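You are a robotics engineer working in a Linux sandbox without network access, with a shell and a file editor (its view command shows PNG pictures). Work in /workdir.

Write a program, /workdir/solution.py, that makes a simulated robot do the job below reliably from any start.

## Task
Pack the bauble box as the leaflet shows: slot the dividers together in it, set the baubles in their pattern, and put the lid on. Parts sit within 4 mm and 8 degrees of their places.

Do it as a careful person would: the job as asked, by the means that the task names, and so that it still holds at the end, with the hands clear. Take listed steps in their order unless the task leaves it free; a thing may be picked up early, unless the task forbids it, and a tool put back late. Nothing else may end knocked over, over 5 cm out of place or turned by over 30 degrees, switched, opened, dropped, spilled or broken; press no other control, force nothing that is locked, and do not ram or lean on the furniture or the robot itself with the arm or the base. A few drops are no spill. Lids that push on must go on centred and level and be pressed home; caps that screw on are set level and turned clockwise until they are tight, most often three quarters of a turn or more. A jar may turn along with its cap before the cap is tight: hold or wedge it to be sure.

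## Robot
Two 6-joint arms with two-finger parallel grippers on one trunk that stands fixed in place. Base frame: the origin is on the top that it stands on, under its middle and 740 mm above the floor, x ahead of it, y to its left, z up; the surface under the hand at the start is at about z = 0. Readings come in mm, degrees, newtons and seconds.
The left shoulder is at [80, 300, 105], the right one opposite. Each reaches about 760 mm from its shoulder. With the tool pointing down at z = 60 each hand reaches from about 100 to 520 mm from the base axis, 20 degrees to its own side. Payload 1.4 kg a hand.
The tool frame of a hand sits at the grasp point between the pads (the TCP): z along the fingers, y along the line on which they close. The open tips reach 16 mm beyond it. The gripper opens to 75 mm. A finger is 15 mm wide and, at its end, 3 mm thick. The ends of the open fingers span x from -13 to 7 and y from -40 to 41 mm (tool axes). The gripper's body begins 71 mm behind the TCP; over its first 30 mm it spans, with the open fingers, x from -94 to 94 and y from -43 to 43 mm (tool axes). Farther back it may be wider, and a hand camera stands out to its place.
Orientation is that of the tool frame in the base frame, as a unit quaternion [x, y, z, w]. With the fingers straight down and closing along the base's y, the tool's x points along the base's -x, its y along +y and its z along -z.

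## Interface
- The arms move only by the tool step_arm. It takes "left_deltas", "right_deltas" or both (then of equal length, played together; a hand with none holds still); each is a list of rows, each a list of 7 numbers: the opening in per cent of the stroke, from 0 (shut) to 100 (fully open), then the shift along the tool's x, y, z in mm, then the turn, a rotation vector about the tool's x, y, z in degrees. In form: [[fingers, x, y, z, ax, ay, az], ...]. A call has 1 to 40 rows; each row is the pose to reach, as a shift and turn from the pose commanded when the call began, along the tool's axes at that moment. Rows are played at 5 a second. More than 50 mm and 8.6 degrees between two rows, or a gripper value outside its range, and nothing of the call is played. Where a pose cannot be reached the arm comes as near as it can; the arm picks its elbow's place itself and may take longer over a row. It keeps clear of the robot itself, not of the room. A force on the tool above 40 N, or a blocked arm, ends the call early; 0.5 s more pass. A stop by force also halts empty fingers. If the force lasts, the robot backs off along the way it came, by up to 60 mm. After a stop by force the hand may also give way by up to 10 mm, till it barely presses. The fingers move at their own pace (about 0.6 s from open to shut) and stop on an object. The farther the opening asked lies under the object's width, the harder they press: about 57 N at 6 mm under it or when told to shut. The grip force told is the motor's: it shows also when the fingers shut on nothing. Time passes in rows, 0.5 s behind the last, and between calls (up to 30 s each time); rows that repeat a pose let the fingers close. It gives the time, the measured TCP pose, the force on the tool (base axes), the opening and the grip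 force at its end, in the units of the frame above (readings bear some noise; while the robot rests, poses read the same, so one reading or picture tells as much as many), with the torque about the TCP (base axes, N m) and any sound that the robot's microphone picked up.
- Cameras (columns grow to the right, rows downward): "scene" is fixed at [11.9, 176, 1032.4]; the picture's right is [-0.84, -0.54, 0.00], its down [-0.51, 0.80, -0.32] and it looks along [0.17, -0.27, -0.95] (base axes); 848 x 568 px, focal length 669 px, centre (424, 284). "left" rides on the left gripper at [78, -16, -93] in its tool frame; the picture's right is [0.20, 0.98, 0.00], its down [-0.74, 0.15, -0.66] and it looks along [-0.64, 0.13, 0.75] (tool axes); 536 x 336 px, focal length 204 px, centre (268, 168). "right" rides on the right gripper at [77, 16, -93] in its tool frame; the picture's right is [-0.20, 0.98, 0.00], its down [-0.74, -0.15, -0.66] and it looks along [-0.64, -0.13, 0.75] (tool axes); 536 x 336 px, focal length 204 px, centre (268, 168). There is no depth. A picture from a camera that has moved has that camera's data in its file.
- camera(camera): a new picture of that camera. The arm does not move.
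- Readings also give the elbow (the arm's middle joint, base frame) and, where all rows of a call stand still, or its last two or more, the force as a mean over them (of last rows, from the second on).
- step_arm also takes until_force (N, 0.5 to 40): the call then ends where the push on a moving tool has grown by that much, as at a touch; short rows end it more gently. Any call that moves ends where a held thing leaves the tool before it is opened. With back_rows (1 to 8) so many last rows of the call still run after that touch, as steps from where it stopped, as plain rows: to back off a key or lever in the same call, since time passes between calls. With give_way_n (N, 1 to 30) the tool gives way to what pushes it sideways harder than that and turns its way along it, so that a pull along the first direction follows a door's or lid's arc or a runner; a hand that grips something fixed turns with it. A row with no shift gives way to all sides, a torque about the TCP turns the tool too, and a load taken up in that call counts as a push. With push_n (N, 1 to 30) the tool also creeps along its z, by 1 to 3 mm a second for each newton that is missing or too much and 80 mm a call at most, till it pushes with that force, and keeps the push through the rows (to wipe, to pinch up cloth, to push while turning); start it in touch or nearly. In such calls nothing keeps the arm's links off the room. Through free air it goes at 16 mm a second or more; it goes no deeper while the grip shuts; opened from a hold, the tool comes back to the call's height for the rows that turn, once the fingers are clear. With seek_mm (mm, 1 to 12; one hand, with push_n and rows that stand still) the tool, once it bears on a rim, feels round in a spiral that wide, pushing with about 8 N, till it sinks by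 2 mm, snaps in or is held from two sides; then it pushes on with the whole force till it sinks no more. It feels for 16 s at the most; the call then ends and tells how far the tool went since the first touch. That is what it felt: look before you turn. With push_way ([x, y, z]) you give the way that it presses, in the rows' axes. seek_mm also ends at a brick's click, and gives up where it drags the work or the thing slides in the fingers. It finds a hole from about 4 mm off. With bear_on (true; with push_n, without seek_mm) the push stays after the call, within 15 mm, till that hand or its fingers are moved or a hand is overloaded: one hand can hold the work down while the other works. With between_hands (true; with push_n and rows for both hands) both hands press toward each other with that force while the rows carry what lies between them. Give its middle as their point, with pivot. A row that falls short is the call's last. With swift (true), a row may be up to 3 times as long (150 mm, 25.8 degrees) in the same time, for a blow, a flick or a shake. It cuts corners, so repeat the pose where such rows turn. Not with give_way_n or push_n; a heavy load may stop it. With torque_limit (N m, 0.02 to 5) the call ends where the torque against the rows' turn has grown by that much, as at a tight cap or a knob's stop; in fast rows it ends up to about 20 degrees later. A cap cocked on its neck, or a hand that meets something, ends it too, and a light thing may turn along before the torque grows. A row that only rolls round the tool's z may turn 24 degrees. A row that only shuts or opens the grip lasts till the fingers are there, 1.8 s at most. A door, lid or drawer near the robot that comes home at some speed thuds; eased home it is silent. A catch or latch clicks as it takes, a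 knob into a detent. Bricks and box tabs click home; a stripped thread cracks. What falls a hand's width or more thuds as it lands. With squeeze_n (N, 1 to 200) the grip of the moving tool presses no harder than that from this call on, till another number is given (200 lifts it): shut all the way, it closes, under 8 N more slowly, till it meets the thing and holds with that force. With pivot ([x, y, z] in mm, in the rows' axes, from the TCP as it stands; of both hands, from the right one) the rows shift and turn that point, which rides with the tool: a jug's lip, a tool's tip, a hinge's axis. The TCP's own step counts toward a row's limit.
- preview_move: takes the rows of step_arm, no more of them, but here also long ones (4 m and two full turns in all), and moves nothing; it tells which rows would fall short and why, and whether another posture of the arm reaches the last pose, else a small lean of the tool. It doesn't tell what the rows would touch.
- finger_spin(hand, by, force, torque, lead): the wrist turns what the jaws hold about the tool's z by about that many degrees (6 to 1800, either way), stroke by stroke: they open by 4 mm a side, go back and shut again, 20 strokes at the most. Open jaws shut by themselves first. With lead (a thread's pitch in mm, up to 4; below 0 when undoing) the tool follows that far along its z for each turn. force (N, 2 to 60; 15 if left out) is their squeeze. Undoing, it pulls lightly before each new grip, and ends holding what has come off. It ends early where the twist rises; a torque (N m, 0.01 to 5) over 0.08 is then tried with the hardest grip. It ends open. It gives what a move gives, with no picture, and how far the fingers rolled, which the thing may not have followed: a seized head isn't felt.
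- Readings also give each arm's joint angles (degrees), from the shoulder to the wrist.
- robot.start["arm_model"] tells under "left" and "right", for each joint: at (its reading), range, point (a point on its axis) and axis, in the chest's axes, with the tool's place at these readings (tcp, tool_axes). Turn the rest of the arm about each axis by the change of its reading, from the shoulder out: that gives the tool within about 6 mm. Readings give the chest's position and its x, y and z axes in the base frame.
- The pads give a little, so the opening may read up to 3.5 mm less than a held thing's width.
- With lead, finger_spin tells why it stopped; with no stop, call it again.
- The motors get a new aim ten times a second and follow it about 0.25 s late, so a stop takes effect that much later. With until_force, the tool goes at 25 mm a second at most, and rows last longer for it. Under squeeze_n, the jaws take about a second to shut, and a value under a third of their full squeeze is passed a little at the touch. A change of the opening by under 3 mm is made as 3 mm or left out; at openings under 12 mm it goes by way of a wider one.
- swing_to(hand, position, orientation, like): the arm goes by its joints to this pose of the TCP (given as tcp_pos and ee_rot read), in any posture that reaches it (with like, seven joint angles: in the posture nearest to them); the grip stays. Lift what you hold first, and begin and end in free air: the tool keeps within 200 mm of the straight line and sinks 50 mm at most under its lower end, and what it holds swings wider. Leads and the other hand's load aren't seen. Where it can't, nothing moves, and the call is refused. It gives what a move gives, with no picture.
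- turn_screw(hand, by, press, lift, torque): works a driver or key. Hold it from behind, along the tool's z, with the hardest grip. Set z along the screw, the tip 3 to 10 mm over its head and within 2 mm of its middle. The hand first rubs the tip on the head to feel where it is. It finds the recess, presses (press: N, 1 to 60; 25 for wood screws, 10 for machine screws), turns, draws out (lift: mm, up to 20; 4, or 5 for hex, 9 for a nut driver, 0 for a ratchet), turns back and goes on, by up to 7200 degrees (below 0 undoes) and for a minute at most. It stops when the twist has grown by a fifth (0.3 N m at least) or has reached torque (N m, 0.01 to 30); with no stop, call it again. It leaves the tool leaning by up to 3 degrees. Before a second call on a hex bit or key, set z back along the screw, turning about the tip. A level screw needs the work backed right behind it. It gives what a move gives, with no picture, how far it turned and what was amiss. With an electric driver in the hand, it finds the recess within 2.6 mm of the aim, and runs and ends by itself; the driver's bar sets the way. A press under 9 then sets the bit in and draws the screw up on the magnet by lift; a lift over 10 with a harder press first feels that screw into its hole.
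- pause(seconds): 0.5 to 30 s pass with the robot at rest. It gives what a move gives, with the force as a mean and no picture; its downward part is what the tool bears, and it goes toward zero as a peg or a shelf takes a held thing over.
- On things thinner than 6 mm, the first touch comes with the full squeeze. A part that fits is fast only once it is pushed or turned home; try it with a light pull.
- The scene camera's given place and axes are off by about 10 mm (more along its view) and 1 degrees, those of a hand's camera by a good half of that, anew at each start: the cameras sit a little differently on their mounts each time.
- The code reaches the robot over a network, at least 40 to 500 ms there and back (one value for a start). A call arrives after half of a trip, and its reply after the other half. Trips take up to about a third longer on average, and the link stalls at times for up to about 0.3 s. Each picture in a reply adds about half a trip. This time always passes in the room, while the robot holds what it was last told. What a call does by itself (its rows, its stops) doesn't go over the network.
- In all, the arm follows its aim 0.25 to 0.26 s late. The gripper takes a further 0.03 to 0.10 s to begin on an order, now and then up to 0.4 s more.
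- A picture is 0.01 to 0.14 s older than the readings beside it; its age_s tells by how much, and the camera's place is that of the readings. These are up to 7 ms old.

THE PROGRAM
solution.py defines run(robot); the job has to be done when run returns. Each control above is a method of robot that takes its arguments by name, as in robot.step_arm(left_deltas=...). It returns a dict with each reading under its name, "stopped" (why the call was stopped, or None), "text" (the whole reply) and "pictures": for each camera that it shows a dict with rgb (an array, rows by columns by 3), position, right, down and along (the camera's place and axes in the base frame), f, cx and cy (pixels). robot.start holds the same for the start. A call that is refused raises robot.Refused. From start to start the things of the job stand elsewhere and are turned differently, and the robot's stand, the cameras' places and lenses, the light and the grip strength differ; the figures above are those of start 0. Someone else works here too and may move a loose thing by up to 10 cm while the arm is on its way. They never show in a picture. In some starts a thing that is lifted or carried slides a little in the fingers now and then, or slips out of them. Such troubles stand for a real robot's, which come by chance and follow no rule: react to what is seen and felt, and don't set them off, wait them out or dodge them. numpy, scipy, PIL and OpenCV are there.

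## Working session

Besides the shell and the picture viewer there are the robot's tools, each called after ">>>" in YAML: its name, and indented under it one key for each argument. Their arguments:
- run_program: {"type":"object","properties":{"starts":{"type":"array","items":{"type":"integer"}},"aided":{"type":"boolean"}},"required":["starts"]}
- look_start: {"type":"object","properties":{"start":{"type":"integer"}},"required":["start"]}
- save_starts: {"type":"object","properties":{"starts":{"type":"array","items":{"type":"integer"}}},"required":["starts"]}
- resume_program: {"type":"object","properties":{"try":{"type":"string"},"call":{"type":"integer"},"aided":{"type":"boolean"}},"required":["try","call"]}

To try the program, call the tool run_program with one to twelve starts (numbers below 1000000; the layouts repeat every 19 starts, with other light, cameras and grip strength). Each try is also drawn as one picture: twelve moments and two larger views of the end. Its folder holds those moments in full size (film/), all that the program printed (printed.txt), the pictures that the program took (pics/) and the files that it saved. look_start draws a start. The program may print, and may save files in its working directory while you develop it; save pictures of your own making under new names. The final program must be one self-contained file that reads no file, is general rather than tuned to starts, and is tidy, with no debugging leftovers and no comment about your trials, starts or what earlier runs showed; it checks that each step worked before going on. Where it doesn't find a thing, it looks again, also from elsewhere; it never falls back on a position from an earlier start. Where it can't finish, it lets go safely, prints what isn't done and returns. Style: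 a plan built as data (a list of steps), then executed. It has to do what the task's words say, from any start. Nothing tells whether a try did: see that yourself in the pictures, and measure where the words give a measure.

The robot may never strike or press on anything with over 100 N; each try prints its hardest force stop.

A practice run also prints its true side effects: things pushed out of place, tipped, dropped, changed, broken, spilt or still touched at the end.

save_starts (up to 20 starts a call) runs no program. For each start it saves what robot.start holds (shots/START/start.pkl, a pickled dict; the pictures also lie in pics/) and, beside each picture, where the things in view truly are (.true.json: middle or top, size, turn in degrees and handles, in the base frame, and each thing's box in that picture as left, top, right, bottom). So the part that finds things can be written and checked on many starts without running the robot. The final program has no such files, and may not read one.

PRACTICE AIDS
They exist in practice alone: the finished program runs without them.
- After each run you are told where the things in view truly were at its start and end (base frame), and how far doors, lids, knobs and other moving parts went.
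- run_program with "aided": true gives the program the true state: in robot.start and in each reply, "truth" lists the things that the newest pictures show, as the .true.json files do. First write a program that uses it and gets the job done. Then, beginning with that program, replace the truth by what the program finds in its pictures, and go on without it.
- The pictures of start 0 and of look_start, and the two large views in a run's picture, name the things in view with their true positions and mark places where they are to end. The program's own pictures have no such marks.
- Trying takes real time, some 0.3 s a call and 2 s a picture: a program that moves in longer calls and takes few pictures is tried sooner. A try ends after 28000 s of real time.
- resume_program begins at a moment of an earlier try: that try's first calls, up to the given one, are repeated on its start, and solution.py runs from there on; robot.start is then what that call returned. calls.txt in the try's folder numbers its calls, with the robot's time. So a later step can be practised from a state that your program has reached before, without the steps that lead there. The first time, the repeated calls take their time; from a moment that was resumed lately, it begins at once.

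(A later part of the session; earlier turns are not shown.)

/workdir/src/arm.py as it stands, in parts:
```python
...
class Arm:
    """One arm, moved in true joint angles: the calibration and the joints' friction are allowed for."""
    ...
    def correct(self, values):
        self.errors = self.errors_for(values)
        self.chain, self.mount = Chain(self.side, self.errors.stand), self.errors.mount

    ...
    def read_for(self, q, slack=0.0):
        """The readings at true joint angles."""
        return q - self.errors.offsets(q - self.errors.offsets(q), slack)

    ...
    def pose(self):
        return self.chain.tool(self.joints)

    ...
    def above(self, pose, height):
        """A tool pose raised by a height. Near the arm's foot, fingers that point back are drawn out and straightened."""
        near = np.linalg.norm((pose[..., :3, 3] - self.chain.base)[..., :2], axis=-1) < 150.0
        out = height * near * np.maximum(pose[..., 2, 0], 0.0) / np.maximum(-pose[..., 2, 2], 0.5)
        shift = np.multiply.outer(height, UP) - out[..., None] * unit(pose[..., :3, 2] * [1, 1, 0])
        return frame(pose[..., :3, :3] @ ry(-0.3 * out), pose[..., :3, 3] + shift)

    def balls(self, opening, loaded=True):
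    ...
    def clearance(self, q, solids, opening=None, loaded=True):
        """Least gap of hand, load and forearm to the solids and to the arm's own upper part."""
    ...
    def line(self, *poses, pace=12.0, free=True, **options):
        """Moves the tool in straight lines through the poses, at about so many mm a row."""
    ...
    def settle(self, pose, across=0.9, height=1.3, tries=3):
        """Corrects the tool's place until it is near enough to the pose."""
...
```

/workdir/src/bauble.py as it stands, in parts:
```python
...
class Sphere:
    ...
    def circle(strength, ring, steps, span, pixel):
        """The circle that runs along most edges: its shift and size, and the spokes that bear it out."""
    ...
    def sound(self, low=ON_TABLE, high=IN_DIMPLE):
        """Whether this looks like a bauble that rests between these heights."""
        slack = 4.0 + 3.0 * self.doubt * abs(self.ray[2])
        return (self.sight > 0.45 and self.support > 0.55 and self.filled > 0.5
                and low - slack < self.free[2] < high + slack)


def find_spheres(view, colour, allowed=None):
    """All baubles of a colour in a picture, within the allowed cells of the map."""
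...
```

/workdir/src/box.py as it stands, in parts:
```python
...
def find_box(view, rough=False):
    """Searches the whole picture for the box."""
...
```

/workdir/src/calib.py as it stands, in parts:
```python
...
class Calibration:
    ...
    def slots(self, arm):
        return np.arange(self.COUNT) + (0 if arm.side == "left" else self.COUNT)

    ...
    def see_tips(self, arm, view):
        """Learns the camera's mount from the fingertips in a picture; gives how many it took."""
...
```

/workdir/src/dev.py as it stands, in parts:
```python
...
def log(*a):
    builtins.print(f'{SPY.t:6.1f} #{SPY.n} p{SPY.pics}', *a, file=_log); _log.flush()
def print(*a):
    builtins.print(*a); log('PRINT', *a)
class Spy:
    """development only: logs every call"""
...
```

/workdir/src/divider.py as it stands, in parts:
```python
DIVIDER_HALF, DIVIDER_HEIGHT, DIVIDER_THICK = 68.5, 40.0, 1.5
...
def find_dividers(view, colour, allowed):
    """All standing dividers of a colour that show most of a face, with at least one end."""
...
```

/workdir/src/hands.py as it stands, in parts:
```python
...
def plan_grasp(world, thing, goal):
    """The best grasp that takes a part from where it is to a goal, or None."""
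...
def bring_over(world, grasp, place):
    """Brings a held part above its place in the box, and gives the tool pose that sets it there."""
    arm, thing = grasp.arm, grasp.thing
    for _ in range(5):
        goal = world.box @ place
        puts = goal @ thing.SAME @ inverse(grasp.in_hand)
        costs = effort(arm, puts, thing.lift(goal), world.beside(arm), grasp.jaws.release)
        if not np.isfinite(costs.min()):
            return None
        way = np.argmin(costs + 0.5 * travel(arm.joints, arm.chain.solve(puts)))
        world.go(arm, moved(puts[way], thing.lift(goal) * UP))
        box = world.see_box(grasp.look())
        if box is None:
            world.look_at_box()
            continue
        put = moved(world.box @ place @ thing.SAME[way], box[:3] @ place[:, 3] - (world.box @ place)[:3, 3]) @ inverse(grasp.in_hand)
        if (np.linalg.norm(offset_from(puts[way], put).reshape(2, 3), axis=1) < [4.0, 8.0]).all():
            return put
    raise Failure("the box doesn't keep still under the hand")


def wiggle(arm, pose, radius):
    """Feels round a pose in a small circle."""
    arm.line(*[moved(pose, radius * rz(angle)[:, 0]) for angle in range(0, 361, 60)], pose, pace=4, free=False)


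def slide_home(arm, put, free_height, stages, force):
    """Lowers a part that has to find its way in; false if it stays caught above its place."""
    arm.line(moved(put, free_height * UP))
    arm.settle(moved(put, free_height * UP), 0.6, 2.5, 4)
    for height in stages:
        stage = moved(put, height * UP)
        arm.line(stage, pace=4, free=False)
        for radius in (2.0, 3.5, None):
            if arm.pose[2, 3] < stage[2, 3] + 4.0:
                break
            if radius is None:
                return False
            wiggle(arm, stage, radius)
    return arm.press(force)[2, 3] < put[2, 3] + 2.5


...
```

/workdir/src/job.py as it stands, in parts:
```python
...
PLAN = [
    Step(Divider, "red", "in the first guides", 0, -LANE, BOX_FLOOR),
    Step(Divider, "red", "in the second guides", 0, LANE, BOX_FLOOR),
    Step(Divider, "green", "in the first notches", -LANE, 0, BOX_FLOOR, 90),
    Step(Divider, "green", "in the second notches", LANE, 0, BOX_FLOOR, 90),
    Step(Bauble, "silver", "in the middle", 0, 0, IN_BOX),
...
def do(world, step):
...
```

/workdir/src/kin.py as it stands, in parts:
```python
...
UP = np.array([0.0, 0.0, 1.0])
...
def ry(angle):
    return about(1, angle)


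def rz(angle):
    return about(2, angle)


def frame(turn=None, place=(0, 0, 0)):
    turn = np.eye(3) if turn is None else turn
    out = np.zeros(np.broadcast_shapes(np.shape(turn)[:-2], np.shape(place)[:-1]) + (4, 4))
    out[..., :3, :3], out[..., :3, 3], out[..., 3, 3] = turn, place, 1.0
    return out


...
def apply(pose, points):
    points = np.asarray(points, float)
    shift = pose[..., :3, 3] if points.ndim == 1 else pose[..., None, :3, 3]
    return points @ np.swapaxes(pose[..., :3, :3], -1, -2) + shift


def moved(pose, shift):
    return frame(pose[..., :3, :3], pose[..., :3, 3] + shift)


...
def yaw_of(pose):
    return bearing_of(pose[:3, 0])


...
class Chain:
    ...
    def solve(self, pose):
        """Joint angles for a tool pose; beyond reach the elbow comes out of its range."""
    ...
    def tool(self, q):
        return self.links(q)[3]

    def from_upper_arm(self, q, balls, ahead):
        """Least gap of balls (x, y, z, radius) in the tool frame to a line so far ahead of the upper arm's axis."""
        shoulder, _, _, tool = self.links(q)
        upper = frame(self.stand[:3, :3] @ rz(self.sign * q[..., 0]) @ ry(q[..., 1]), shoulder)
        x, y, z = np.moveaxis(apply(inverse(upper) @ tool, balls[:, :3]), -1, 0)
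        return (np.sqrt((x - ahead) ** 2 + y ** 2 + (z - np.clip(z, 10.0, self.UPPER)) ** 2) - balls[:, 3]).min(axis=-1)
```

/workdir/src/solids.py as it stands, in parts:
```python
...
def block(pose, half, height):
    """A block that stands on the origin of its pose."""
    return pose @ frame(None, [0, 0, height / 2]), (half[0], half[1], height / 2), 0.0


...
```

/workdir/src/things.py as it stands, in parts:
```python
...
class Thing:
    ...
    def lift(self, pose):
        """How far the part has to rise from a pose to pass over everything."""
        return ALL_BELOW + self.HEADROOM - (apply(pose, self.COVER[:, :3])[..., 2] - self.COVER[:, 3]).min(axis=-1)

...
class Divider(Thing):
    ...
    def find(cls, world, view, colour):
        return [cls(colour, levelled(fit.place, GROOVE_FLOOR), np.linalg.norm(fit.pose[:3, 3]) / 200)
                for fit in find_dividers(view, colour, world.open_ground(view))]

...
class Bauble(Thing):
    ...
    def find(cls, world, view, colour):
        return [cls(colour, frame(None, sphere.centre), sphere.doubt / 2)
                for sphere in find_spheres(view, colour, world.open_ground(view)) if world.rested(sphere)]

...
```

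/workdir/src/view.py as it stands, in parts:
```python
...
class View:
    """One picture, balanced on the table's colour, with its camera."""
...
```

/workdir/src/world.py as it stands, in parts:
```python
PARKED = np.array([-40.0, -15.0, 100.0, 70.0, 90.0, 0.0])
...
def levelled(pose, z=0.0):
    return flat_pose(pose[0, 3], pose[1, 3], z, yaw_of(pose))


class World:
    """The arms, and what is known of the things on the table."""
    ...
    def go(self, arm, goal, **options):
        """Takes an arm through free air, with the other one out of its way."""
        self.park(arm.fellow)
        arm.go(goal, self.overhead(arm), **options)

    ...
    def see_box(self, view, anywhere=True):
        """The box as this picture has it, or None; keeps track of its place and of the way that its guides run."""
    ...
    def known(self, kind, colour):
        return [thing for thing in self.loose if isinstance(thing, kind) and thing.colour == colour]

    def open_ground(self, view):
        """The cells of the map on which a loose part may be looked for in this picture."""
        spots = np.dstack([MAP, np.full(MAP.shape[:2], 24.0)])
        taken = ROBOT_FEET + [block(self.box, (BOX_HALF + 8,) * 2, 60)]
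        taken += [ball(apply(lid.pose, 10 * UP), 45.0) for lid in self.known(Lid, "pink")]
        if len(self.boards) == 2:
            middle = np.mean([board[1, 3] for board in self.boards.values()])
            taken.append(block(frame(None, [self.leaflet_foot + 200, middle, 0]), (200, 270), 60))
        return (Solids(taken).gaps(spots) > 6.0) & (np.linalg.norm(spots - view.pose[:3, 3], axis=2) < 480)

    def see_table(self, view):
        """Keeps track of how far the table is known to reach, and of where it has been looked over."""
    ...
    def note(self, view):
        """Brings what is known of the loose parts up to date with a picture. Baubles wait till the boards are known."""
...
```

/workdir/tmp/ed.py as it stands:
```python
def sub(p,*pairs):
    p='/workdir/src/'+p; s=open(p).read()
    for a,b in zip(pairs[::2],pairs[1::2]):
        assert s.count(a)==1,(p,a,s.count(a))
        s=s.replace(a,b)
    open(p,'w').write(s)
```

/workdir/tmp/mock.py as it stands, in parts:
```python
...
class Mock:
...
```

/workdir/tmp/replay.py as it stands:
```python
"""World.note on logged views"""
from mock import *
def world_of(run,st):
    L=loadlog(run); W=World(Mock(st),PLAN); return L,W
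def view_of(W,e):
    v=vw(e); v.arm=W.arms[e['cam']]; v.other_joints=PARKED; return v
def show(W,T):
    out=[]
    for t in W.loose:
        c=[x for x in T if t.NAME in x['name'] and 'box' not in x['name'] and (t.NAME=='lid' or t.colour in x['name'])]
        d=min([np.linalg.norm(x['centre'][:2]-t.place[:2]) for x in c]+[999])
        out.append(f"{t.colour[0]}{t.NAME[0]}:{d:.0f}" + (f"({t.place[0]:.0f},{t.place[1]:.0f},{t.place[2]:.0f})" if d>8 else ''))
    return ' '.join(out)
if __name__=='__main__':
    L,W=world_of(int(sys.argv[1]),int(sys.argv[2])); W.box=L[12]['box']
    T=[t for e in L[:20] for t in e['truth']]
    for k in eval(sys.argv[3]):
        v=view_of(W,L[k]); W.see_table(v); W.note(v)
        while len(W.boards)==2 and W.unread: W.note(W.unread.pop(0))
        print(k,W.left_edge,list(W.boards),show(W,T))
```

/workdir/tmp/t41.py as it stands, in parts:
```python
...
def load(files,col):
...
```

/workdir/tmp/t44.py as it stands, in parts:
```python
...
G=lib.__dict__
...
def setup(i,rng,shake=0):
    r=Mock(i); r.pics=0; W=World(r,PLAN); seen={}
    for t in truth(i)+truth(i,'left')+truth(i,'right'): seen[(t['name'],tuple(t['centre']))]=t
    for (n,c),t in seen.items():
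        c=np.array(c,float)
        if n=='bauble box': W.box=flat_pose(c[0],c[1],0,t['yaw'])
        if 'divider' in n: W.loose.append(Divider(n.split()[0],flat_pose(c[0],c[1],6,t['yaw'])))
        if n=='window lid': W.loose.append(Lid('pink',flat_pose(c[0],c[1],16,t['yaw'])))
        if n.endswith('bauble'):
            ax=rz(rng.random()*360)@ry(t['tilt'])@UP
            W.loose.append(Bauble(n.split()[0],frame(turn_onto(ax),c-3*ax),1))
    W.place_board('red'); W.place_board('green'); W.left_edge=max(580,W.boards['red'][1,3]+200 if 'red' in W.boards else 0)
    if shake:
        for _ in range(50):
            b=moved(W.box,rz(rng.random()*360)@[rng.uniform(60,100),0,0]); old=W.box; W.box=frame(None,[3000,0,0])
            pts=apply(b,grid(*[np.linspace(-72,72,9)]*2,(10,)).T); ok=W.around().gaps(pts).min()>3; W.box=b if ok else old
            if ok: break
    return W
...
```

View /workdir/tmp/s.png

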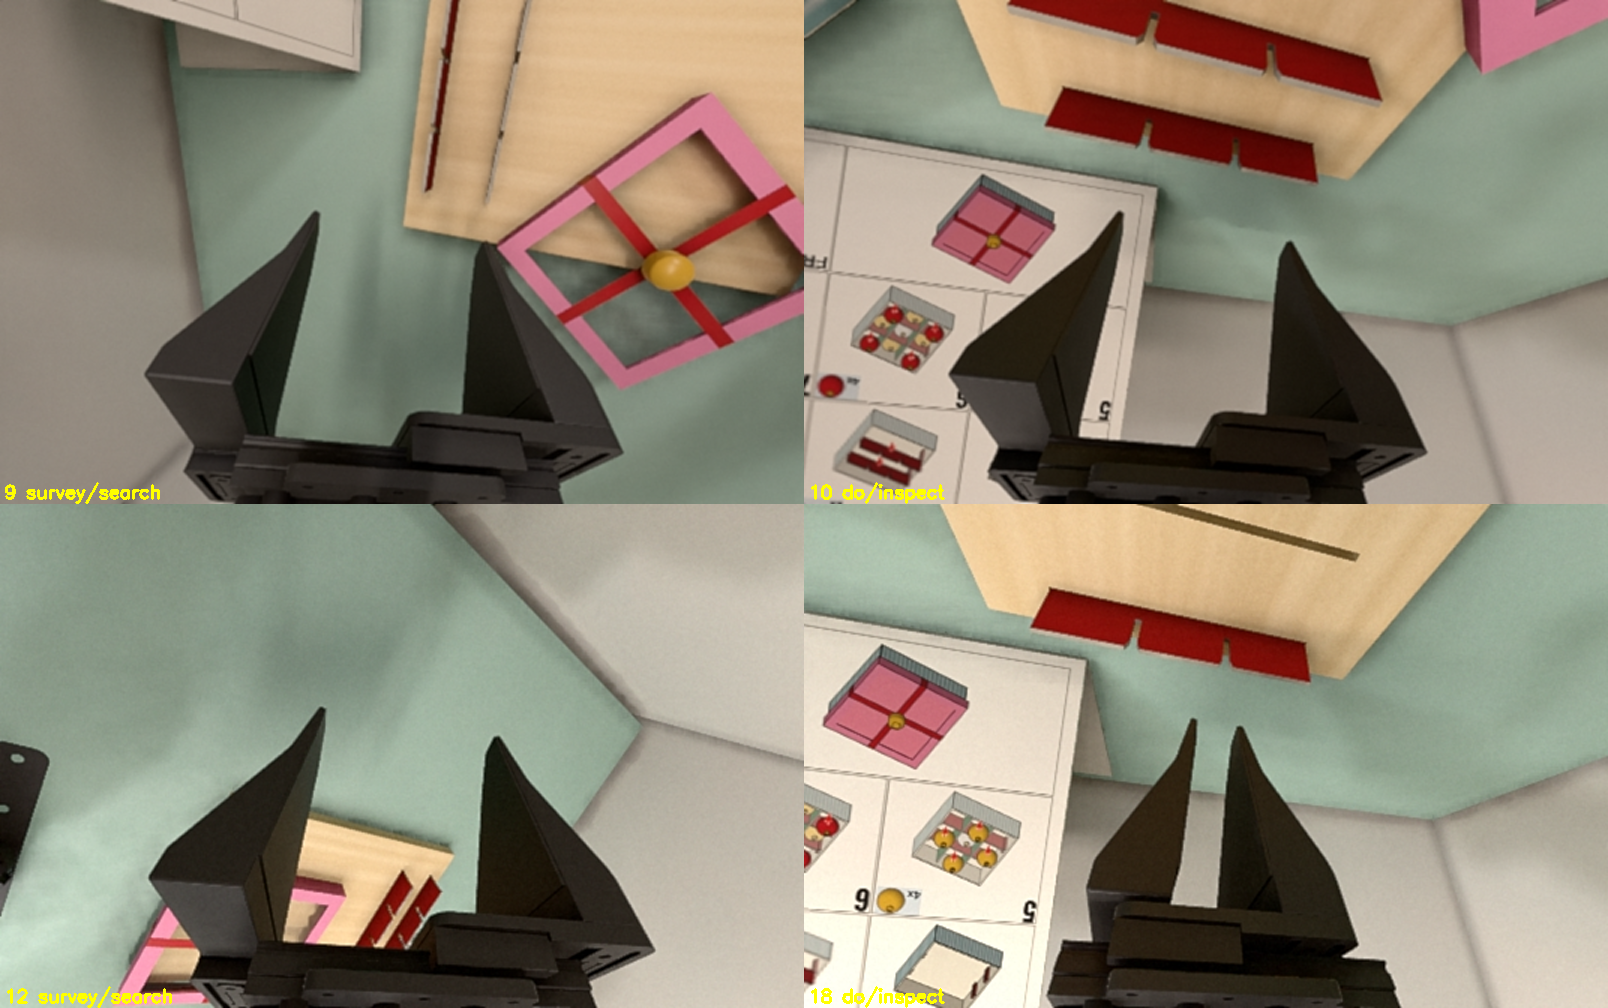

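```bash
cd /workdir/tmp; cat recal.py mock.py; cat ../src/calib.py; grep -n "LOW\|HIGH" ../src/kin.py
```

```text
"""recalibrates the logged views of a run offline"""
from lib import *
class R: pass
def views(run,st):
    L=loadlog(run); r=R(); r.start=start(st); cal=Calibration(); arms={s:Arm(r,s) for s in ('left','right')}
    f=f'/workdir/tmp/poses{run}.pkl'
    if not os.path.exists(f):
        for a in arms.values():
            a.given_mount=[e for e in L if e['cam']==a.side][0]['given']; cal.enrol(a); cal.see_tips(a,View(r.start['pictures'][a.side]))
        for e in L:
            a=arms[e['cam']]; a.read,a.slack,a.opening=e['read'],e['slack'],e['opening']; v=View(e['pic']); v.pose=a.pose@a.mount
            F=find_box(v,True) if e['tag'][:1] in ('v','') else None
            if F is not None and F.support>.8 and len(cal.values)<45: cal.see_box(a,F)
        P=[]
        for e in L:
            a=arms[e['cam']]; a.read,a.slack=e['read'],e['slack']; P.append((a.pose,a.pose@a.mount))
        pickle.dump(P,open(f,'wb'))
    for e,(t,c) in zip(L,pickle.load(open(f,'rb'))): e['tool'],e['camera']=t,c
    return L
"""kinematic stand-in: no pictures, exact joints"""
from lib import *
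class Mock:
    class Refused(Exception): pass
    def __init__(s,i):
        s.start=start(i); s.start['truth']=truth(i); s.t=0; s.ch={k:Chain(k) for k in('left','right')}
        s.T={k:s.ch[k].tool(np.delete(s.start[k+'_joint angles'],2)) for k in s.ch}; s.o={k:75. for k in s.ch}; s.q={k:s.ch[k].solve(s.T[k]) for k in s.ch}; s.F=np.array([0.25, 0.65, 0.6, 0.3, 0.4, 0.3])
    def reply(s):
        r=dict(t=s.t,stopped=None,text='')
        for k in s.ch: r.update({k+'_joint angles':np.insert(s.q[k],2,0),k+'_tcp_pos':s.ch[k].tool(s.q[k])[:3,3],k+'_opening':s.o[k],k+'_force':[0,0,0]})
        return r
    def swing_to(s,hand,position,orientation,like):
        s.T[hand]=frame(Rotation.from_quat(orientation).as_matrix(),position); s.q[hand]=s.ch[hand].solve(s.T[hand]); s.t+=1.5; return s.reply()
    def step_arm(s,**kw):
        for k in s.ch:
            rows=kw.get(k+'_deltas')
            if rows:
                assert len(rows)<=40
                P=[s.T[k]]+[s.T[k]@twist(np.r_[r[4:],r[1:4]]) for r in rows]
                for a,b in zip(P,P[1:]):
                    o=offset_from(a,b); assert np.linalg.norm(o[:3])<8.6 and np.linalg.norm(o[3:])<50,o
                for p in P[1:]:
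                    a=s.ch[k].solve(p); s.q[k]=np.clip(s.q[k],a-s.F,a+s.F)
                s.T[k]=P[-1]; s.o[k]=rows[-1][0]*.75; s.t+=.2*len(rows)+.7
        return s.reply()
    def camera(s,camera): s.t+=.3; return dict(pictures=s.start['pictures'],truth=s.start['truth'],text='')


FINGER_END = np.array([5.7, 1.7, 16.0])


class Errors:
    """How an arm truly stands for its readings; the values may be a stack of guesses."""

    SPREAD = np.r_[[0.8, 1.0, 1.0, 2.5, 2.0, 2.0], [0.5] * 3, [6.0] * 3, 0.4, 0.6, 15.0, 8.0, 6.0, 0.06, 0.25]
    PLAY = 0.17

    def __init__(self, values, motors, given_mount):
        self.values, self.motors = values, motors
        turn = rx(values[..., 6]) @ ry(values[..., 7]) @ rz(values[..., 8])
        self.mount = frame(given_mount[:3, :3] @ turn, given_mount[:3, 3] + values[..., 9:12])
        turn = rx(values[..., 12]) @ ry(values[..., 13] - 1.1)
        self.stand = frame(turn, motors.base + values[..., 14:17]) @ frame(None, -motors.base)

    def offsets(self, q, slack=0.0):
        """True minus read joint angles: a constant part, the links' flex under their weight and the gears' play."""
        q2, q3, q4, q5 = np.moveaxis(np.radians(q)[..., 1:5], -1, 0)
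        tilt, none = np.sin(q2 + q3 + q4), 0.0 * q2
        flex = np.stack([none, 0.4 + 0.32 * np.sin(q2), 0.9 * np.sin(q2 + q3 - 0.25) - 0.5,
                         0.35 * tilt + 0.15 * np.tanh(tilt / 0.1), 0.7 * np.cos(q5), none], axis=-1)
        play = (self.PLAY + self.values[..., 17:18]) * slack * np.eye(6)[0]
        return self.values[..., :6] + (1.0 + self.values[..., 18:19]) * flex + play

    def tool(self, read, slack=0.0):
        return self.stand @ self.motors.tool(read + self.offsets(read, slack))


class Calibration:
    """Least squares for both arms' errors, from their fingertips and from views of the box."""

    COUNT = len(Errors.SPREAD)

    def __init__(self):
        self.spread = np.tile(Errors.SPREAD, 2)
        self.values, self.prior = np.zeros(2 * self.COUNT), np.zeros(2 * self.COUNT)
        self.sightings, self.cost, self.arms = [], 0.0, []

    def slots(self, arm):
        return np.arange(self.COUNT) + (0 if arm.side == "left" else self.COUNT)

    def enrol(self, arm):
        """Straight ahead of its shoulder, an arm's readings tell the tool's place well."""
        self.arms.append(arm)
        places = [arm.motors.base + offset for offset in ([200, 0, -55], [390, 0, -55], [300, 0, 35])]
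        reads = [arm.motors.solve(frame(DOWN, place)) for place in places]

        def misses_of(values):
            errors = arm.errors_for(values)
            return np.hstack([errors.tool(read)[:, :3, 3] - place for read, place in zip(reads, places)]) / 1.6

        self.add(self.slots(arm), misses_of, np.inf)

    def add(self, slots, misses_of, gate):
        """Takes in a sighting, given as a function from values to scaled misses, if it goes with the others."""
        sightings, values = self.sightings + [(slots, misses_of)], self.values.copy()
        for _ in range(4):
            total, pull = np.diag(self.spread ** -2.0), (values - self.prior) / self.spread ** 2
            cost = (values - self.prior) @ pull
            for where, function in sightings:
                miss = function(values[where] + np.vstack([np.zeros(len(where)), 0.01 * np.eye(len(where))]))
                slope = (miss[1:] - miss[0]) / 0.01
                total[np.ix_(where, where)] += slope @ slope.T
                pull[where] += slope @ miss[0]
                cost += miss[0] @ miss[0]
            step = np.linalg.solve(total, pull)
            values, cost = values - step, cost - step @ pull
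            if np.abs(step).max() < 0.3:
                break
        if cost - self.cost > gate:
            return False
        self.sightings, self.values, self.cost, self.covariance = sightings, values, cost, np.linalg.inv(total)
        for arm in self.arms:
            arm.correct(values[self.slots(arm)])
        return True

    def see_tips(self, arm, view):
        """Learns the camera's mount from the fingertips in a picture; gives how many it took."""
        taken, centre, f = 0, view.centre, view.f
        for side in (-1, 1):
            end = (FINGER_END + [0, arm.opening / 2, 0]) * [1, side, 1]
            pixel = find_tip(view, view.pixels(apply(inverse(arm.mount), end)))

            def misses_of(values, end=end, pixel=pixel):
                seen = apply(inverse(arm.errors_for(values).mount), end)
                return (centre + f * seen[:, :2] / seen[:, 2:] - pixel) / 0.5

            taken += pixel is not None and self.add(self.slots(arm), misses_of, 20.0)
        return taken

    def see_box(self, arm, fit):
        """Learns from a view of the box. A view that doesn't go with the last ones counts as a moved box."""
        back, turn = inverse(fit.pose), fit.pose[:3, :3].T
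        carry = np.block([[turn, np.zeros((3, 3))], [np.radians(np.cross(back[:3, 3], turn.T).T), turn]])
        noise = fit.covariance + carry @ np.diag([0.14] * 3 + [0.45] * 3) ** 2 @ carry.T
        scale, read, slack, yaw = np.linalg.inv(np.linalg.cholesky(noise)), arm.read, arm.slack, yaw_of(fit.place)

        def misses_of(values):
            errors = arm.errors_for(values[:, :-3])
            box = frame(rz(yaw + wrap(values[:, -1] - yaw, 90.0)), np.c_[values[:, -3:-1], np.zeros(len(values))])
            change = back @ inverse(errors.tool(read, slack) @ errors.mount) @ box
            turns = np.degrees(change[:, [2, 0, 1], [1, 2, 0]] - change[:, [1, 2, 0], [2, 0, 1]]) / 2
            return np.c_[turns, change[:, :3, 3]] @ scale.T

        count = len(self.values)
        if count > 2 * self.COUNT and self.add(np.r_[self.slots(arm), count - 3:count], misses_of, 30.0):
            return True
        self.values, self.prior = (np.r_[old, fit.place[:2, 3], yaw] for old in (self.values, self.prior))
        self.spread = np.r_[self.spread, 200.0, 200.0, 40.0]
        if not self.add(np.r_[self.slots(arm), count:count + 3], misses_of, 20.0):
            self.values, self.prior, self.spread = self.values[:count], self.prior[:count], self.spread[:count]
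        return False
125:    LOW = np.array([-148.0, -88.0, 28.0, -88.0, 2.0, -118.0])
126:    HIGH = np.array([173.0, 118.0, 175.0, 88.0, 178.0, 118.0])
```

```bash
cd /workdir/tmp; cat > t59.py <<'E'
from replay import *
L,W=world_of(720,3)
for a in W.arms.values(): a.given_mount=[e for e in L if e['cam']==a.side][0]['given']; a.correct(W.calibration.values[W.calibration.slots(a)])
V=[]
for e in L:
    if 'calibrate' not in e['tag']: break
    a=W.arms[e['cam']]; a.read,a.slack,a.opening=e['read'],e['slack'],e['opening']; v=View(e['pic'],a.opening); v.pose=a.pose@a.mount; v.arm=a; v.state=(a.read,a.slack); v.other_joints=PARKED
    W.calibration.see_tips(a,v); F=find_box(v,True); V.append(v)
    print(e['cam'],F is not None and W.calibration.see_box(a,F))
    if F is not None: W.box=levelled(a.pose@a.mount@F.pose)
print(W.calibration.values)
for v in V: v.tool=v.arm.errors.tool(*v.state); v.pose=v.tool@v.arm.mount
T=[t for e in L[:20] for t in e['truth']]
for k,v in enumerate(V+[view_of(W,e) for e in L[len(V):11]]):
    W.see_box(v); W.see_table(v); W.note(v)
    while len(W.boards)==2 and W.unread: W.note(W.unread.pop(0))
    print(k,W.left_edge,W.leaflet_foot,list(W.boards),show(W,T))
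for t in W.known(Divider,'red'):
    g=plan_grasp(W,t,W.box@PLAN[0].place); print(t.place,yaw_of(t.pose),g and g.cost)
E
python3 t59.py
```

```text
left False
left False
left True
left True
left True
right True
right True
right True
right True
[ -0.06   0.14  -0.37  -7.89  -0.68   4.21   0.14  -0.84  -0.29   8.87   0.38  -1.73  -0.09   0.26 -33.93   5.05   2.07  -0.01  -0.22  -0.03  -0.26   0.02  -0.69  -0.59  -0.72   0.06   0.05  -0.23
   4.01   3.17  -6.87   0.24   0.4   -1.11  -1.32  -0.01  -0.03   0.04 391.93  53.86  29.8 ]
0 580.0 485.1273547001814 ['red'] rd:5 rd:6
1 580.0 485.1273547001814 ['red'] rd:5 rd:6
2 580.0 485.1273547001814 ['red'] rd:5 rd:6
3 580.0 482.9912834459032 ['red'] rd:3 rd:6
4 580.0 482.9912834459032 ['red'] rd:3 rd:6 gd:0
5 580.0 482.9912834459032 ['red'] rd:3 rd:6 gd:0
6 580.0 517.7172736961336 ['red', 'green'] rd:3 rd:6 gd:0 gd:2 rb:2 gb:1 gb:2 gb:1 rb:1 rb:1 gb:1 rb:3
7 580.0 517.7172736961336 ['red', 'green'] rd:3 rd:6 gd:0 gd:2 rb:2 gb:1 gb:2 gb:2 rb:3 rb:2 gb:1 rb:3
8 580.0 517.7172736961336 ['red', 'green'] rd:3 rd:6 gd:0 gd:2 rb:3 gb:3 gb:2 gb:2 rb:3 rb:2 gb:1 rb:3 sb:3
9 715.0 517.7172736961336 ['red', 'green'] rd:3 rd:6 gd:0 gd:2 rb:3 gb:3 gb:2 gb:2 rb:3 rb:2 gb:1 rb:3 sb:3 pl:2
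10 715.0 517.7172736961336 ['red', 'green'] rd:1 rd:1 gd:0 gd:2 rb:3 gb:3 gb:2 gb:2 rb:3 rb:2 gb:1 rb:3 sb:3 pl:2
[443.94 299.06   6.  ] 88.34874213861497 None
[394.81 299.89   6.  ] 88.26412684290061 7.940495221312495
```

```bash
cd /workdir/tmp; sed -n 115,175p ../src/kin.py; sed -n 1,114p ../src/kin.py | grep -n "^def \|^[A-Z]"
```

```text
def hand_turn(heading, pitch=0.0, lean=0.0):
    """Tool axes: the camera looks along the heading; pitch swings the fingertips that way."""
    return rz(heading) @ rx(lean) @ ry(-pitch) @ DOWN


class Chain:
    """Closed-form kinematics of one arm."""

    UPPER, FORE, WRIST = 264.0, np.array([245.0, 0.0, 60.0]), 74.0
    WRIST_IN_TOOL = np.array([-44.0, 0.0, -166.3])
    LOW = np.array([-148.0, -88.0, 28.0, -88.0, 2.0, -118.0])
    HIGH = np.array([173.0, 118.0, 175.0, 88.0, 178.0, 118.0])

    def __init__(self, side, stand=np.eye(4)):
        self.sign, self.stand = -1.0 if side == "left" else 1.0, stand
        self.base = np.array([60.0, -300.0 * self.sign, 105.0])

    def solve(self, pose):
        """Joint angles for a tool pose; beyond reach the elbow comes out of its range."""
        pose = inverse(self.stand) @ pose
        x, y, z = np.moveaxis(apply(pose, self.WRIST_IN_TOOL) - self.base, -1, 0)
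        bearing = np.degrees(np.arctan2(y, x))
        m = rz(-bearing) @ pose[..., :3, :3] @ DOWN
        pitch = np.arctan2(m[..., 0, 2], m[..., 2, 2])
        lean = -np.degrees(np.arcsin(np.clip(m[..., 1, 2], -1, 1)))
        roll = np.degrees(np.arctan2(m[..., 1, 0], m[..., 1, 1]))
        out, up = np.hypot(x, y) - 20.0 + self.WRIST * np.sin(pitch), z + self.WRIST * np.cos(pitch)
        span, fore = np.maximum(np.hypot(out, up), 1.0), np.linalg.norm(self.FORE)
        at_shoulder = np.arccos(np.clip((self.UPPER ** 2 + span ** 2 - fore ** 2) / (2 * self.UPPER * span), -1, 1))
        at_elbow = np.arccos(np.clip((self.UPPER ** 2 + fore ** 2 - span ** 2) / (2 * self.UPPER * fore), -1, 1))
        q2 = np.degrees(np.arctan2(out, up) - at_shoulder)
        q3 = 180.0 - np.degrees(at_elbow - np.arctan2(self.FORE[2], self.FORE[0]))
        return np.stack([self.sign * bearing, q2, q3, np.degrees(pitch) + 180.0 - q2 - q3,
                         90.0 - self.sign * lean, -self.sign * roll], axis=-1)

    def links(self, q):
        """Places of shoulder, elbow and wrist hinge, and the tool pose."""
        q1, q2, q3, q4, q5, q6 = np.moveaxis(np.asarray(q, float), -1, 0)
        turn = rz(self.sign * q1)
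        shoulder = self.base + 20.0 * turn[..., 0]
        elbow = shoulder + self.UPPER * (turn @ ry(q2))[..., 2]
        hinge = elbow + turn @ ry(q2 + q3 - 90) @ self.FORE
        turn = turn @ ry(q2 + q3 + q4 - 180)
        axes = turn @ rx(-self.sign * (q5 - 90)) @ rz(-self.sign * q6) @ DOWN
        tool = frame(axes, hinge - self.WRIST * turn[..., 2] - axes @ self.WRIST_IN_TOOL)
        turn, shift = self.stand[:3, :3].T, self.stand[:3, 3]
        return shoulder @ turn + shift, elbow @ turn + shift, hinge @ turn + shift, self.stand @ tool

    def tool(self, q):
        return self.links(q)[3]

    def from_upper_arm(self, q, balls, ahead):
        """Least gap of balls (x, y, z, radius) in the tool frame to a line so far ahead of the upper arm's axis."""
        shoulder, _, _, tool = self.links(q)
        upper = frame(self.stand[:3, :3] @ rz(self.sign * q[..., 0]) @ ry(q[..., 1]), shoulder)
        x, y, z = np.moveaxis(apply(inverse(upper) @ tool, balls[:, :3]), -1, 0)
        return (np.sqrt((x - ahead) ** 2 + y ** 2 + (z - np.clip(z, 10.0, self.UPPER)) ** 2) - balls[:, 3]).min(axis=-1)
11:UP = np.array([0.0, 0.0, 1.0])
12:DOWN = np.diag([-1.0, 1.0, -1.0])
15:def rot(vec):
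19:def rotvec(matrix):
27:def about(axis, angle):
38:def rx(angle):
42:def ry(angle):
46:def rz(angle):
50:def frame(turn=None, place=(0, 0, 0)):
57:def inverse(pose):
62:def apply(pose, points):
68:def moved(pose, shift):
72:def twist(step):
76:def offset_from(prior, pose):
81:def unit(vec):
85:def wrap(angle, period=360.0):
89:def bearing_of(vec):
93:def yaw_of(pose):
97:def angle_between(a, b):
101:def turn_onto(way):
106:def flat_pose(x, y, z, yaw):
110:def grid(*choices):
```

```bash
cd /workdir/tmp; python3 - <<'E'
from ed import sub
sub('arm.py', '''        """A tool pose raised by a height. Near the arm's foot, fingers that point back are drawn out and straightened."""
''', '''        """A tool pose raised by a height, and leant out a little if the wrist is at the end of its range there.

        Near the arm's foot, fingers that point back are drawn out and straightened on the way.
        """
''', '''        return frame(pose[..., :3, :3] @ ry(-0.3 * out), pose[..., :3, 3] + shift)
''', '''        pose = frame(pose[..., :3, :3] @ ry(-0.3 * out), pose[..., :3, 3] + shift)
        q, pivot = self.chain.solve(pose), 30.0 * UP
        plane, lean = rz(self.chain.sign * q[..., 0]), np.clip(self.read_for(q)[..., 3] - 85.0, 0.0, 0.09 * height)
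        turn = plane @ ry(-lean) @ np.swapaxes(plane, -1, -2) @ pose[..., :3, :3]
        return frame(turn, apply(pose, pivot) - turn @ pivot)
''')
sub('hands.py', 'world.go(arm, moved(puts[way], thing.lift(goal) * UP))', 'world.go(arm, arm.above(puts[way], thing.lift(goal)))',
'''    """Feels round a pose in a small circle."""
    arm.line(*[moved(pose, radius * rz(angle)[:, 0]) for angle in range(0, 361, 60)], pose, pace=4, free=False)
''', '''    """Feels round in a small circle, bearing lightly on what is in the way, and goes on down to a pose."""
    middle = moved(pose, max(arm.pose[2, 3] - 5.0 - pose[2, 3], 0.0) * UP)
    arm.line(*[moved(middle, radius * rz(angle)[:, 0]) for angle in range(0, 361, 60)], pose, pace=4, free=False)
''', '''    arm.line(moved(put, free_height * UP))
    arm.settle(moved(put, free_height * UP), 0.6, 2.5, 4)
''', '''    arm.line(arm.above(put, free_height))
    arm.settle(arm.above(put, free_height), 0.6, 2.5, 4)
''', '''        stage = moved(put, height * UP)
''', '''        stage = arm.above(put, height)
''', '(2.0, 3.5, None)', '(1.5, 2.5, 4.0, None)')
sub('bauble.py', '''        return (self.sight > 0.45 and self.support > 0.55 and self.filled > 0.5
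''', '''        return (self.sight > 0.45 and self.support > 0.55 and self.filled > 0.5 and self.doubt < 25.0
''')
sub('world.py', '''    def open_ground(self, view):
        """The cells of the map on which a loose part may be looked for in this picture."""
''', '''    def open_ground(self, view, kind):
        """The cells of the map on which such a loose part may be looked for in this picture."""
''', '''        if len(self.boards) == 2:
            middle''', '''        if kind is Bauble:
            taken += [block(thing.pose, (DIVIDER_HALF, 8.0), 60) for thing in self.loose if isinstance(thing, Divider)]
        if len(self.boards) == 2:
            middle''')
sub('things.py', 'find_dividers(view, colour, world.open_ground(view))', 'find_dividers(view, colour, world.open_ground(view, cls))', 'find_spheres(view, colour, world.open_ground(view))', 'find_spheres(view, colour, world.open_ground(view, cls))')
sub('dev.py', '''def print(*a):
    builtins.print(*a); log('PRINT', *a)
''', '''class Keeper(pickle.Pickler):
    def persistent_id(s, o):
        if o is SPY or o is SPY._r: return 'robot'
        if isinstance(o, type) and globals().get(o.__name__) is o: return 'G:' + o.__name__
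        if isinstance(o, Step): return f'S:{PLAN.index(o)}'
        if callable(o) and not isinstance(o, type) and getattr(o, '__name__', '') == 'misses_of': return 'none'
def print(*a):
    builtins.print(*a); log('PRINT', *a)
    try: Keeper(open(f'state{SPY.n}.pkl', 'wb')).dump(SPY.W)
    except Exception as e: log('nodump', repr(e))
''')
E
cat >> mock.py <<'E'
def loadstate(run,n):
    import lib
    class U(pickle.Unpickler):
        def persistent_load(s,p):
            if p=='robot': return Mock(0)
            if p=='none': return None
            return lib.__dict__[p[2:]] if p[0]=='G' else PLAN[int(p[2:])]
    return U(open(glob.glob(f'/workdir/runs/{run:03d}_*/state{n}.pkl')[0],'rb')).load()
E
python3 - <<'E'
s=open('t44.py').read()
s=s.replace("W=World(r,PLAN); seen={}","""W=World(r,PLAN); seen={}
    J=float(os.environ.get('J4',0))
    if J:
        for a in W.arms.values():
            v=np.zeros(19); v[3]=J; v[14]=4.3*J; v[4]=rng.normal()*2.5; v[5]=rng.normal()*2.5; v[15]=rng.normal()*5; a.correct(v)""")
open('t44.py','w').write(s)
E
python3 t59.py | tail -2; (J4=-8.5 python3 t44.py "range(0,19,2)" 1 > o1.txt 2>&1 &  J4=-8.5 python3 t44.py "range(1,19,2)" 1 > o2.txt 2>&1; wait); cat o1.txt o2.txt
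```

```text
[443.94 299.06   6.  ] 88.34874213861497 5.09241378020833
[394.81 299.89   6.  ] 88.26412684290061 7.603033272464774
0 [ 242. -104.] rL8 rL8 gR8 gR9 sR1 gR0 gL5 gR1 gR0 rR0 rR0 rR0 rR0 pL4 t 438 pics 70 cpu 2
2 [325. 198.] rL5 rL8 gL8 gL17 sL0 gL0 gL0 gL0 gL1 ~rL77 ~rR5 rL0 rL0 rL0 rL1 pL3 t 501 pics 81 cpu 6
4 [340. 195.] rL4 rL9 gL11 gR11 sL0 gL0 gL0 gL0 gR2 ~rR76 ~rR7 rL0 rL1 rL1 rR1 pL2 t 530 pics 81 cpu 6
6 [308. 183.] rL5 rL10 gL8 gL10 sL0 gL0 gL0 gL0 ~gL77 ~gL6 gL0 rL0 rL0 rL0 rL0 pL2 t 486 pics 80 cpu 6
8 [350. 145.] rL6 rL6 gL13 gR14 sL0 gL0 gL0 gL0 gR2 rL1 rL1 rL1 rR1 pL3 t 463 pics 70 cpu 3
10 [291. 159.] rL4 rL4 gR8 gR8 sL1 gL0 gL0 gL1 ? ~rR20 rL0 rR0 rL1 ~rR121 ~rL10 rL0 pL2 t 534 pics 82 cpu 8
12 [272. 119.] rL4 rL5 gR8 gR8 ~sR97 ~sR15 sL0 gR0 gL0 gL0 ~gR16 gR0 rL0 rL1 rR0 rR0 pL2 t 550 pics 86 cpu 7
14 [326. 212.] rL4 rL7 gL10 gL16 sL0 gL0 gL0 gR2 gL0 rL1 rL1 rL1 rL1 pL3 t 433 pics 70 cpu 3
16 [270. 130.] rL6 rL5 gL8 gL11 sR1 gL0 gL0 gL6 ? rL0 rR0 rR0 rL1 pL2 t 408 pics 65 cpu 4
18 [321. 178.] rL4 rL5 gL9 gL11 sL0 ~gR5 gL0 gL0 gL1 gL2 rL0 rL0 rL1 ~rR47 ~rL7 rL0 pL3 t 529 pics 87 cpu 9
1 [302. 149.] rL6 rL5 gL14 gR17 sL1 gL0 gL0 gR2 gL0 rR0 rL1 rL0 rR0 pL3 t 458 pics 70 cpu 4
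3 [392.  55.] rL6 rL6 gR10 gR9 sL0 gR0 gR2 gL0 ? rL1 rR2 ~rR58 ~rR5 rR0 ? pL4 t 474 pics 71 cpu 7
5 [352.  47.] rL7 rL7 gR8 gR10 ~sR75 ~sR4 sR0 gR1 gL1 gR0 gR0 rR1 rR1 rR1 rR1 pL3 t 513 pics 80 cpu 4
7 [317. 126.] rL5 rL5 gR8 gR10 sL2 gL0 gL0 gL0 gR0 rL1 ~rR6 rL0 rR0 ~rR77 ~rL11 rL0 pL2 t 545 pics 86 cpu 9
9 [277. 138.] rL4 rL8 gR8 gR9 
     <silver bauble in the middle: no clear way for the arm> 
     <silver bauble in the middle: no clear way for the arm> 
     <silver bauble in the middle: no clear way for the arm> 
     <silver bauble in the middle: no clear way for the arm> 
     <silver bauble in the middle: no clear way for the arm> 
     <silver bauble in the middle: no clear way for the arm> 
     <silver bauble in the middle: no clear way for the arm> 
     <silver bauble in the middle: no clear way for the arm> FAILED t 150 pics 20 cpu 2
11 [261.  35.] rL7 rL5 gR8 gR8 sL29 gR0 gR0 gR1 gR0 ~rR71 ~rR4 rR0 rR0 rR0 ~rR55 ~rR5 rR0 pL3 t 575 pics 92 cpu 10
13 [341. 234.] rL4 rL11 gL10 gL27 sL0 gL1 gL0 gL0 gL1 rL0 rL0 rL1 rL1 pL3 t 443 pics 70 cpu 2
15 [369. 133.] rL6 rL6 gL18 gR12 sL0 gL0 gL0 gL0 gR3 rR1 rL1 ~rR46 ~rR5 rL0 ~rR55 ~rR6 rL1 pL3 t 591 pics 91 cpu 10
17 [271. 139.] rL4 rL8 gR7 gR8 sL0 ~gL58 ~gR6 gL0 gL0 gL0 gL2 ~rL79 ~rR6 rL0 rL0 rR0 ~rR95 ~rL8 rL0 pL2 t 651 pics 102 cpu 10
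```

```bash
cd /workdir/tmp; cat > t60.py <<'E'
from t44 import *
os.environ['J4']='-8.5'
_r=Arm.route
def route(a,goal,solids,room=18.):
    try: return _r(a,goal,solids,room)
    except Failure:
        import traceback
        builtins.print(a.side,a.joints,goal,a.clearance(np.array([a.joints,goal]),solids),a.chain.tool(goal)[:3,3],[f.name for f in traceback.extract_stack()][-5:])
        P=np.linspace(a.joints,goal,13); builtins.print(a.clearance(P,solids)); builtins.print(a.motors.from_upper_arm(a.read_for(P), a.GUARDED * [1, a.motors.sign, 1, 1], 75.0)); raise
Arm.route=route; G['TRIES']=1
rng=np.random.default_rng(1)
for i in (1,3,5,7): setup(i,rng)
W=setup(9,rng)
builtins.print([(t.name,t.place) for t in W.loose if t.colour=='silver'])
for step in PLAN[:5]: do(W,step)
E
python3 t60.py
```

```text
[('the silver bauble', array([ 132., -198.,   18.]))]
right [ 73.54  54.41  35.36  74.46 101.02 -53.85] [ 88.59 -18.3  130.61  76.03 107.15 -65.01] [12.07  8.55] [ 113.94 -171.63  103.78] ['inspect', 'look_at', 'go', 'go', 'route']
[ 12.07  25.21  16.26   5.48   0.13   2.48 -20.35 -40.06 -52.14 -51.13 -37.27 -15.98   8.55]
[133.65 126.36 120.06 114.98 111.4  109.51 109.48 108.92 104.68  87.58  67.24  44.44  20.72]
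```

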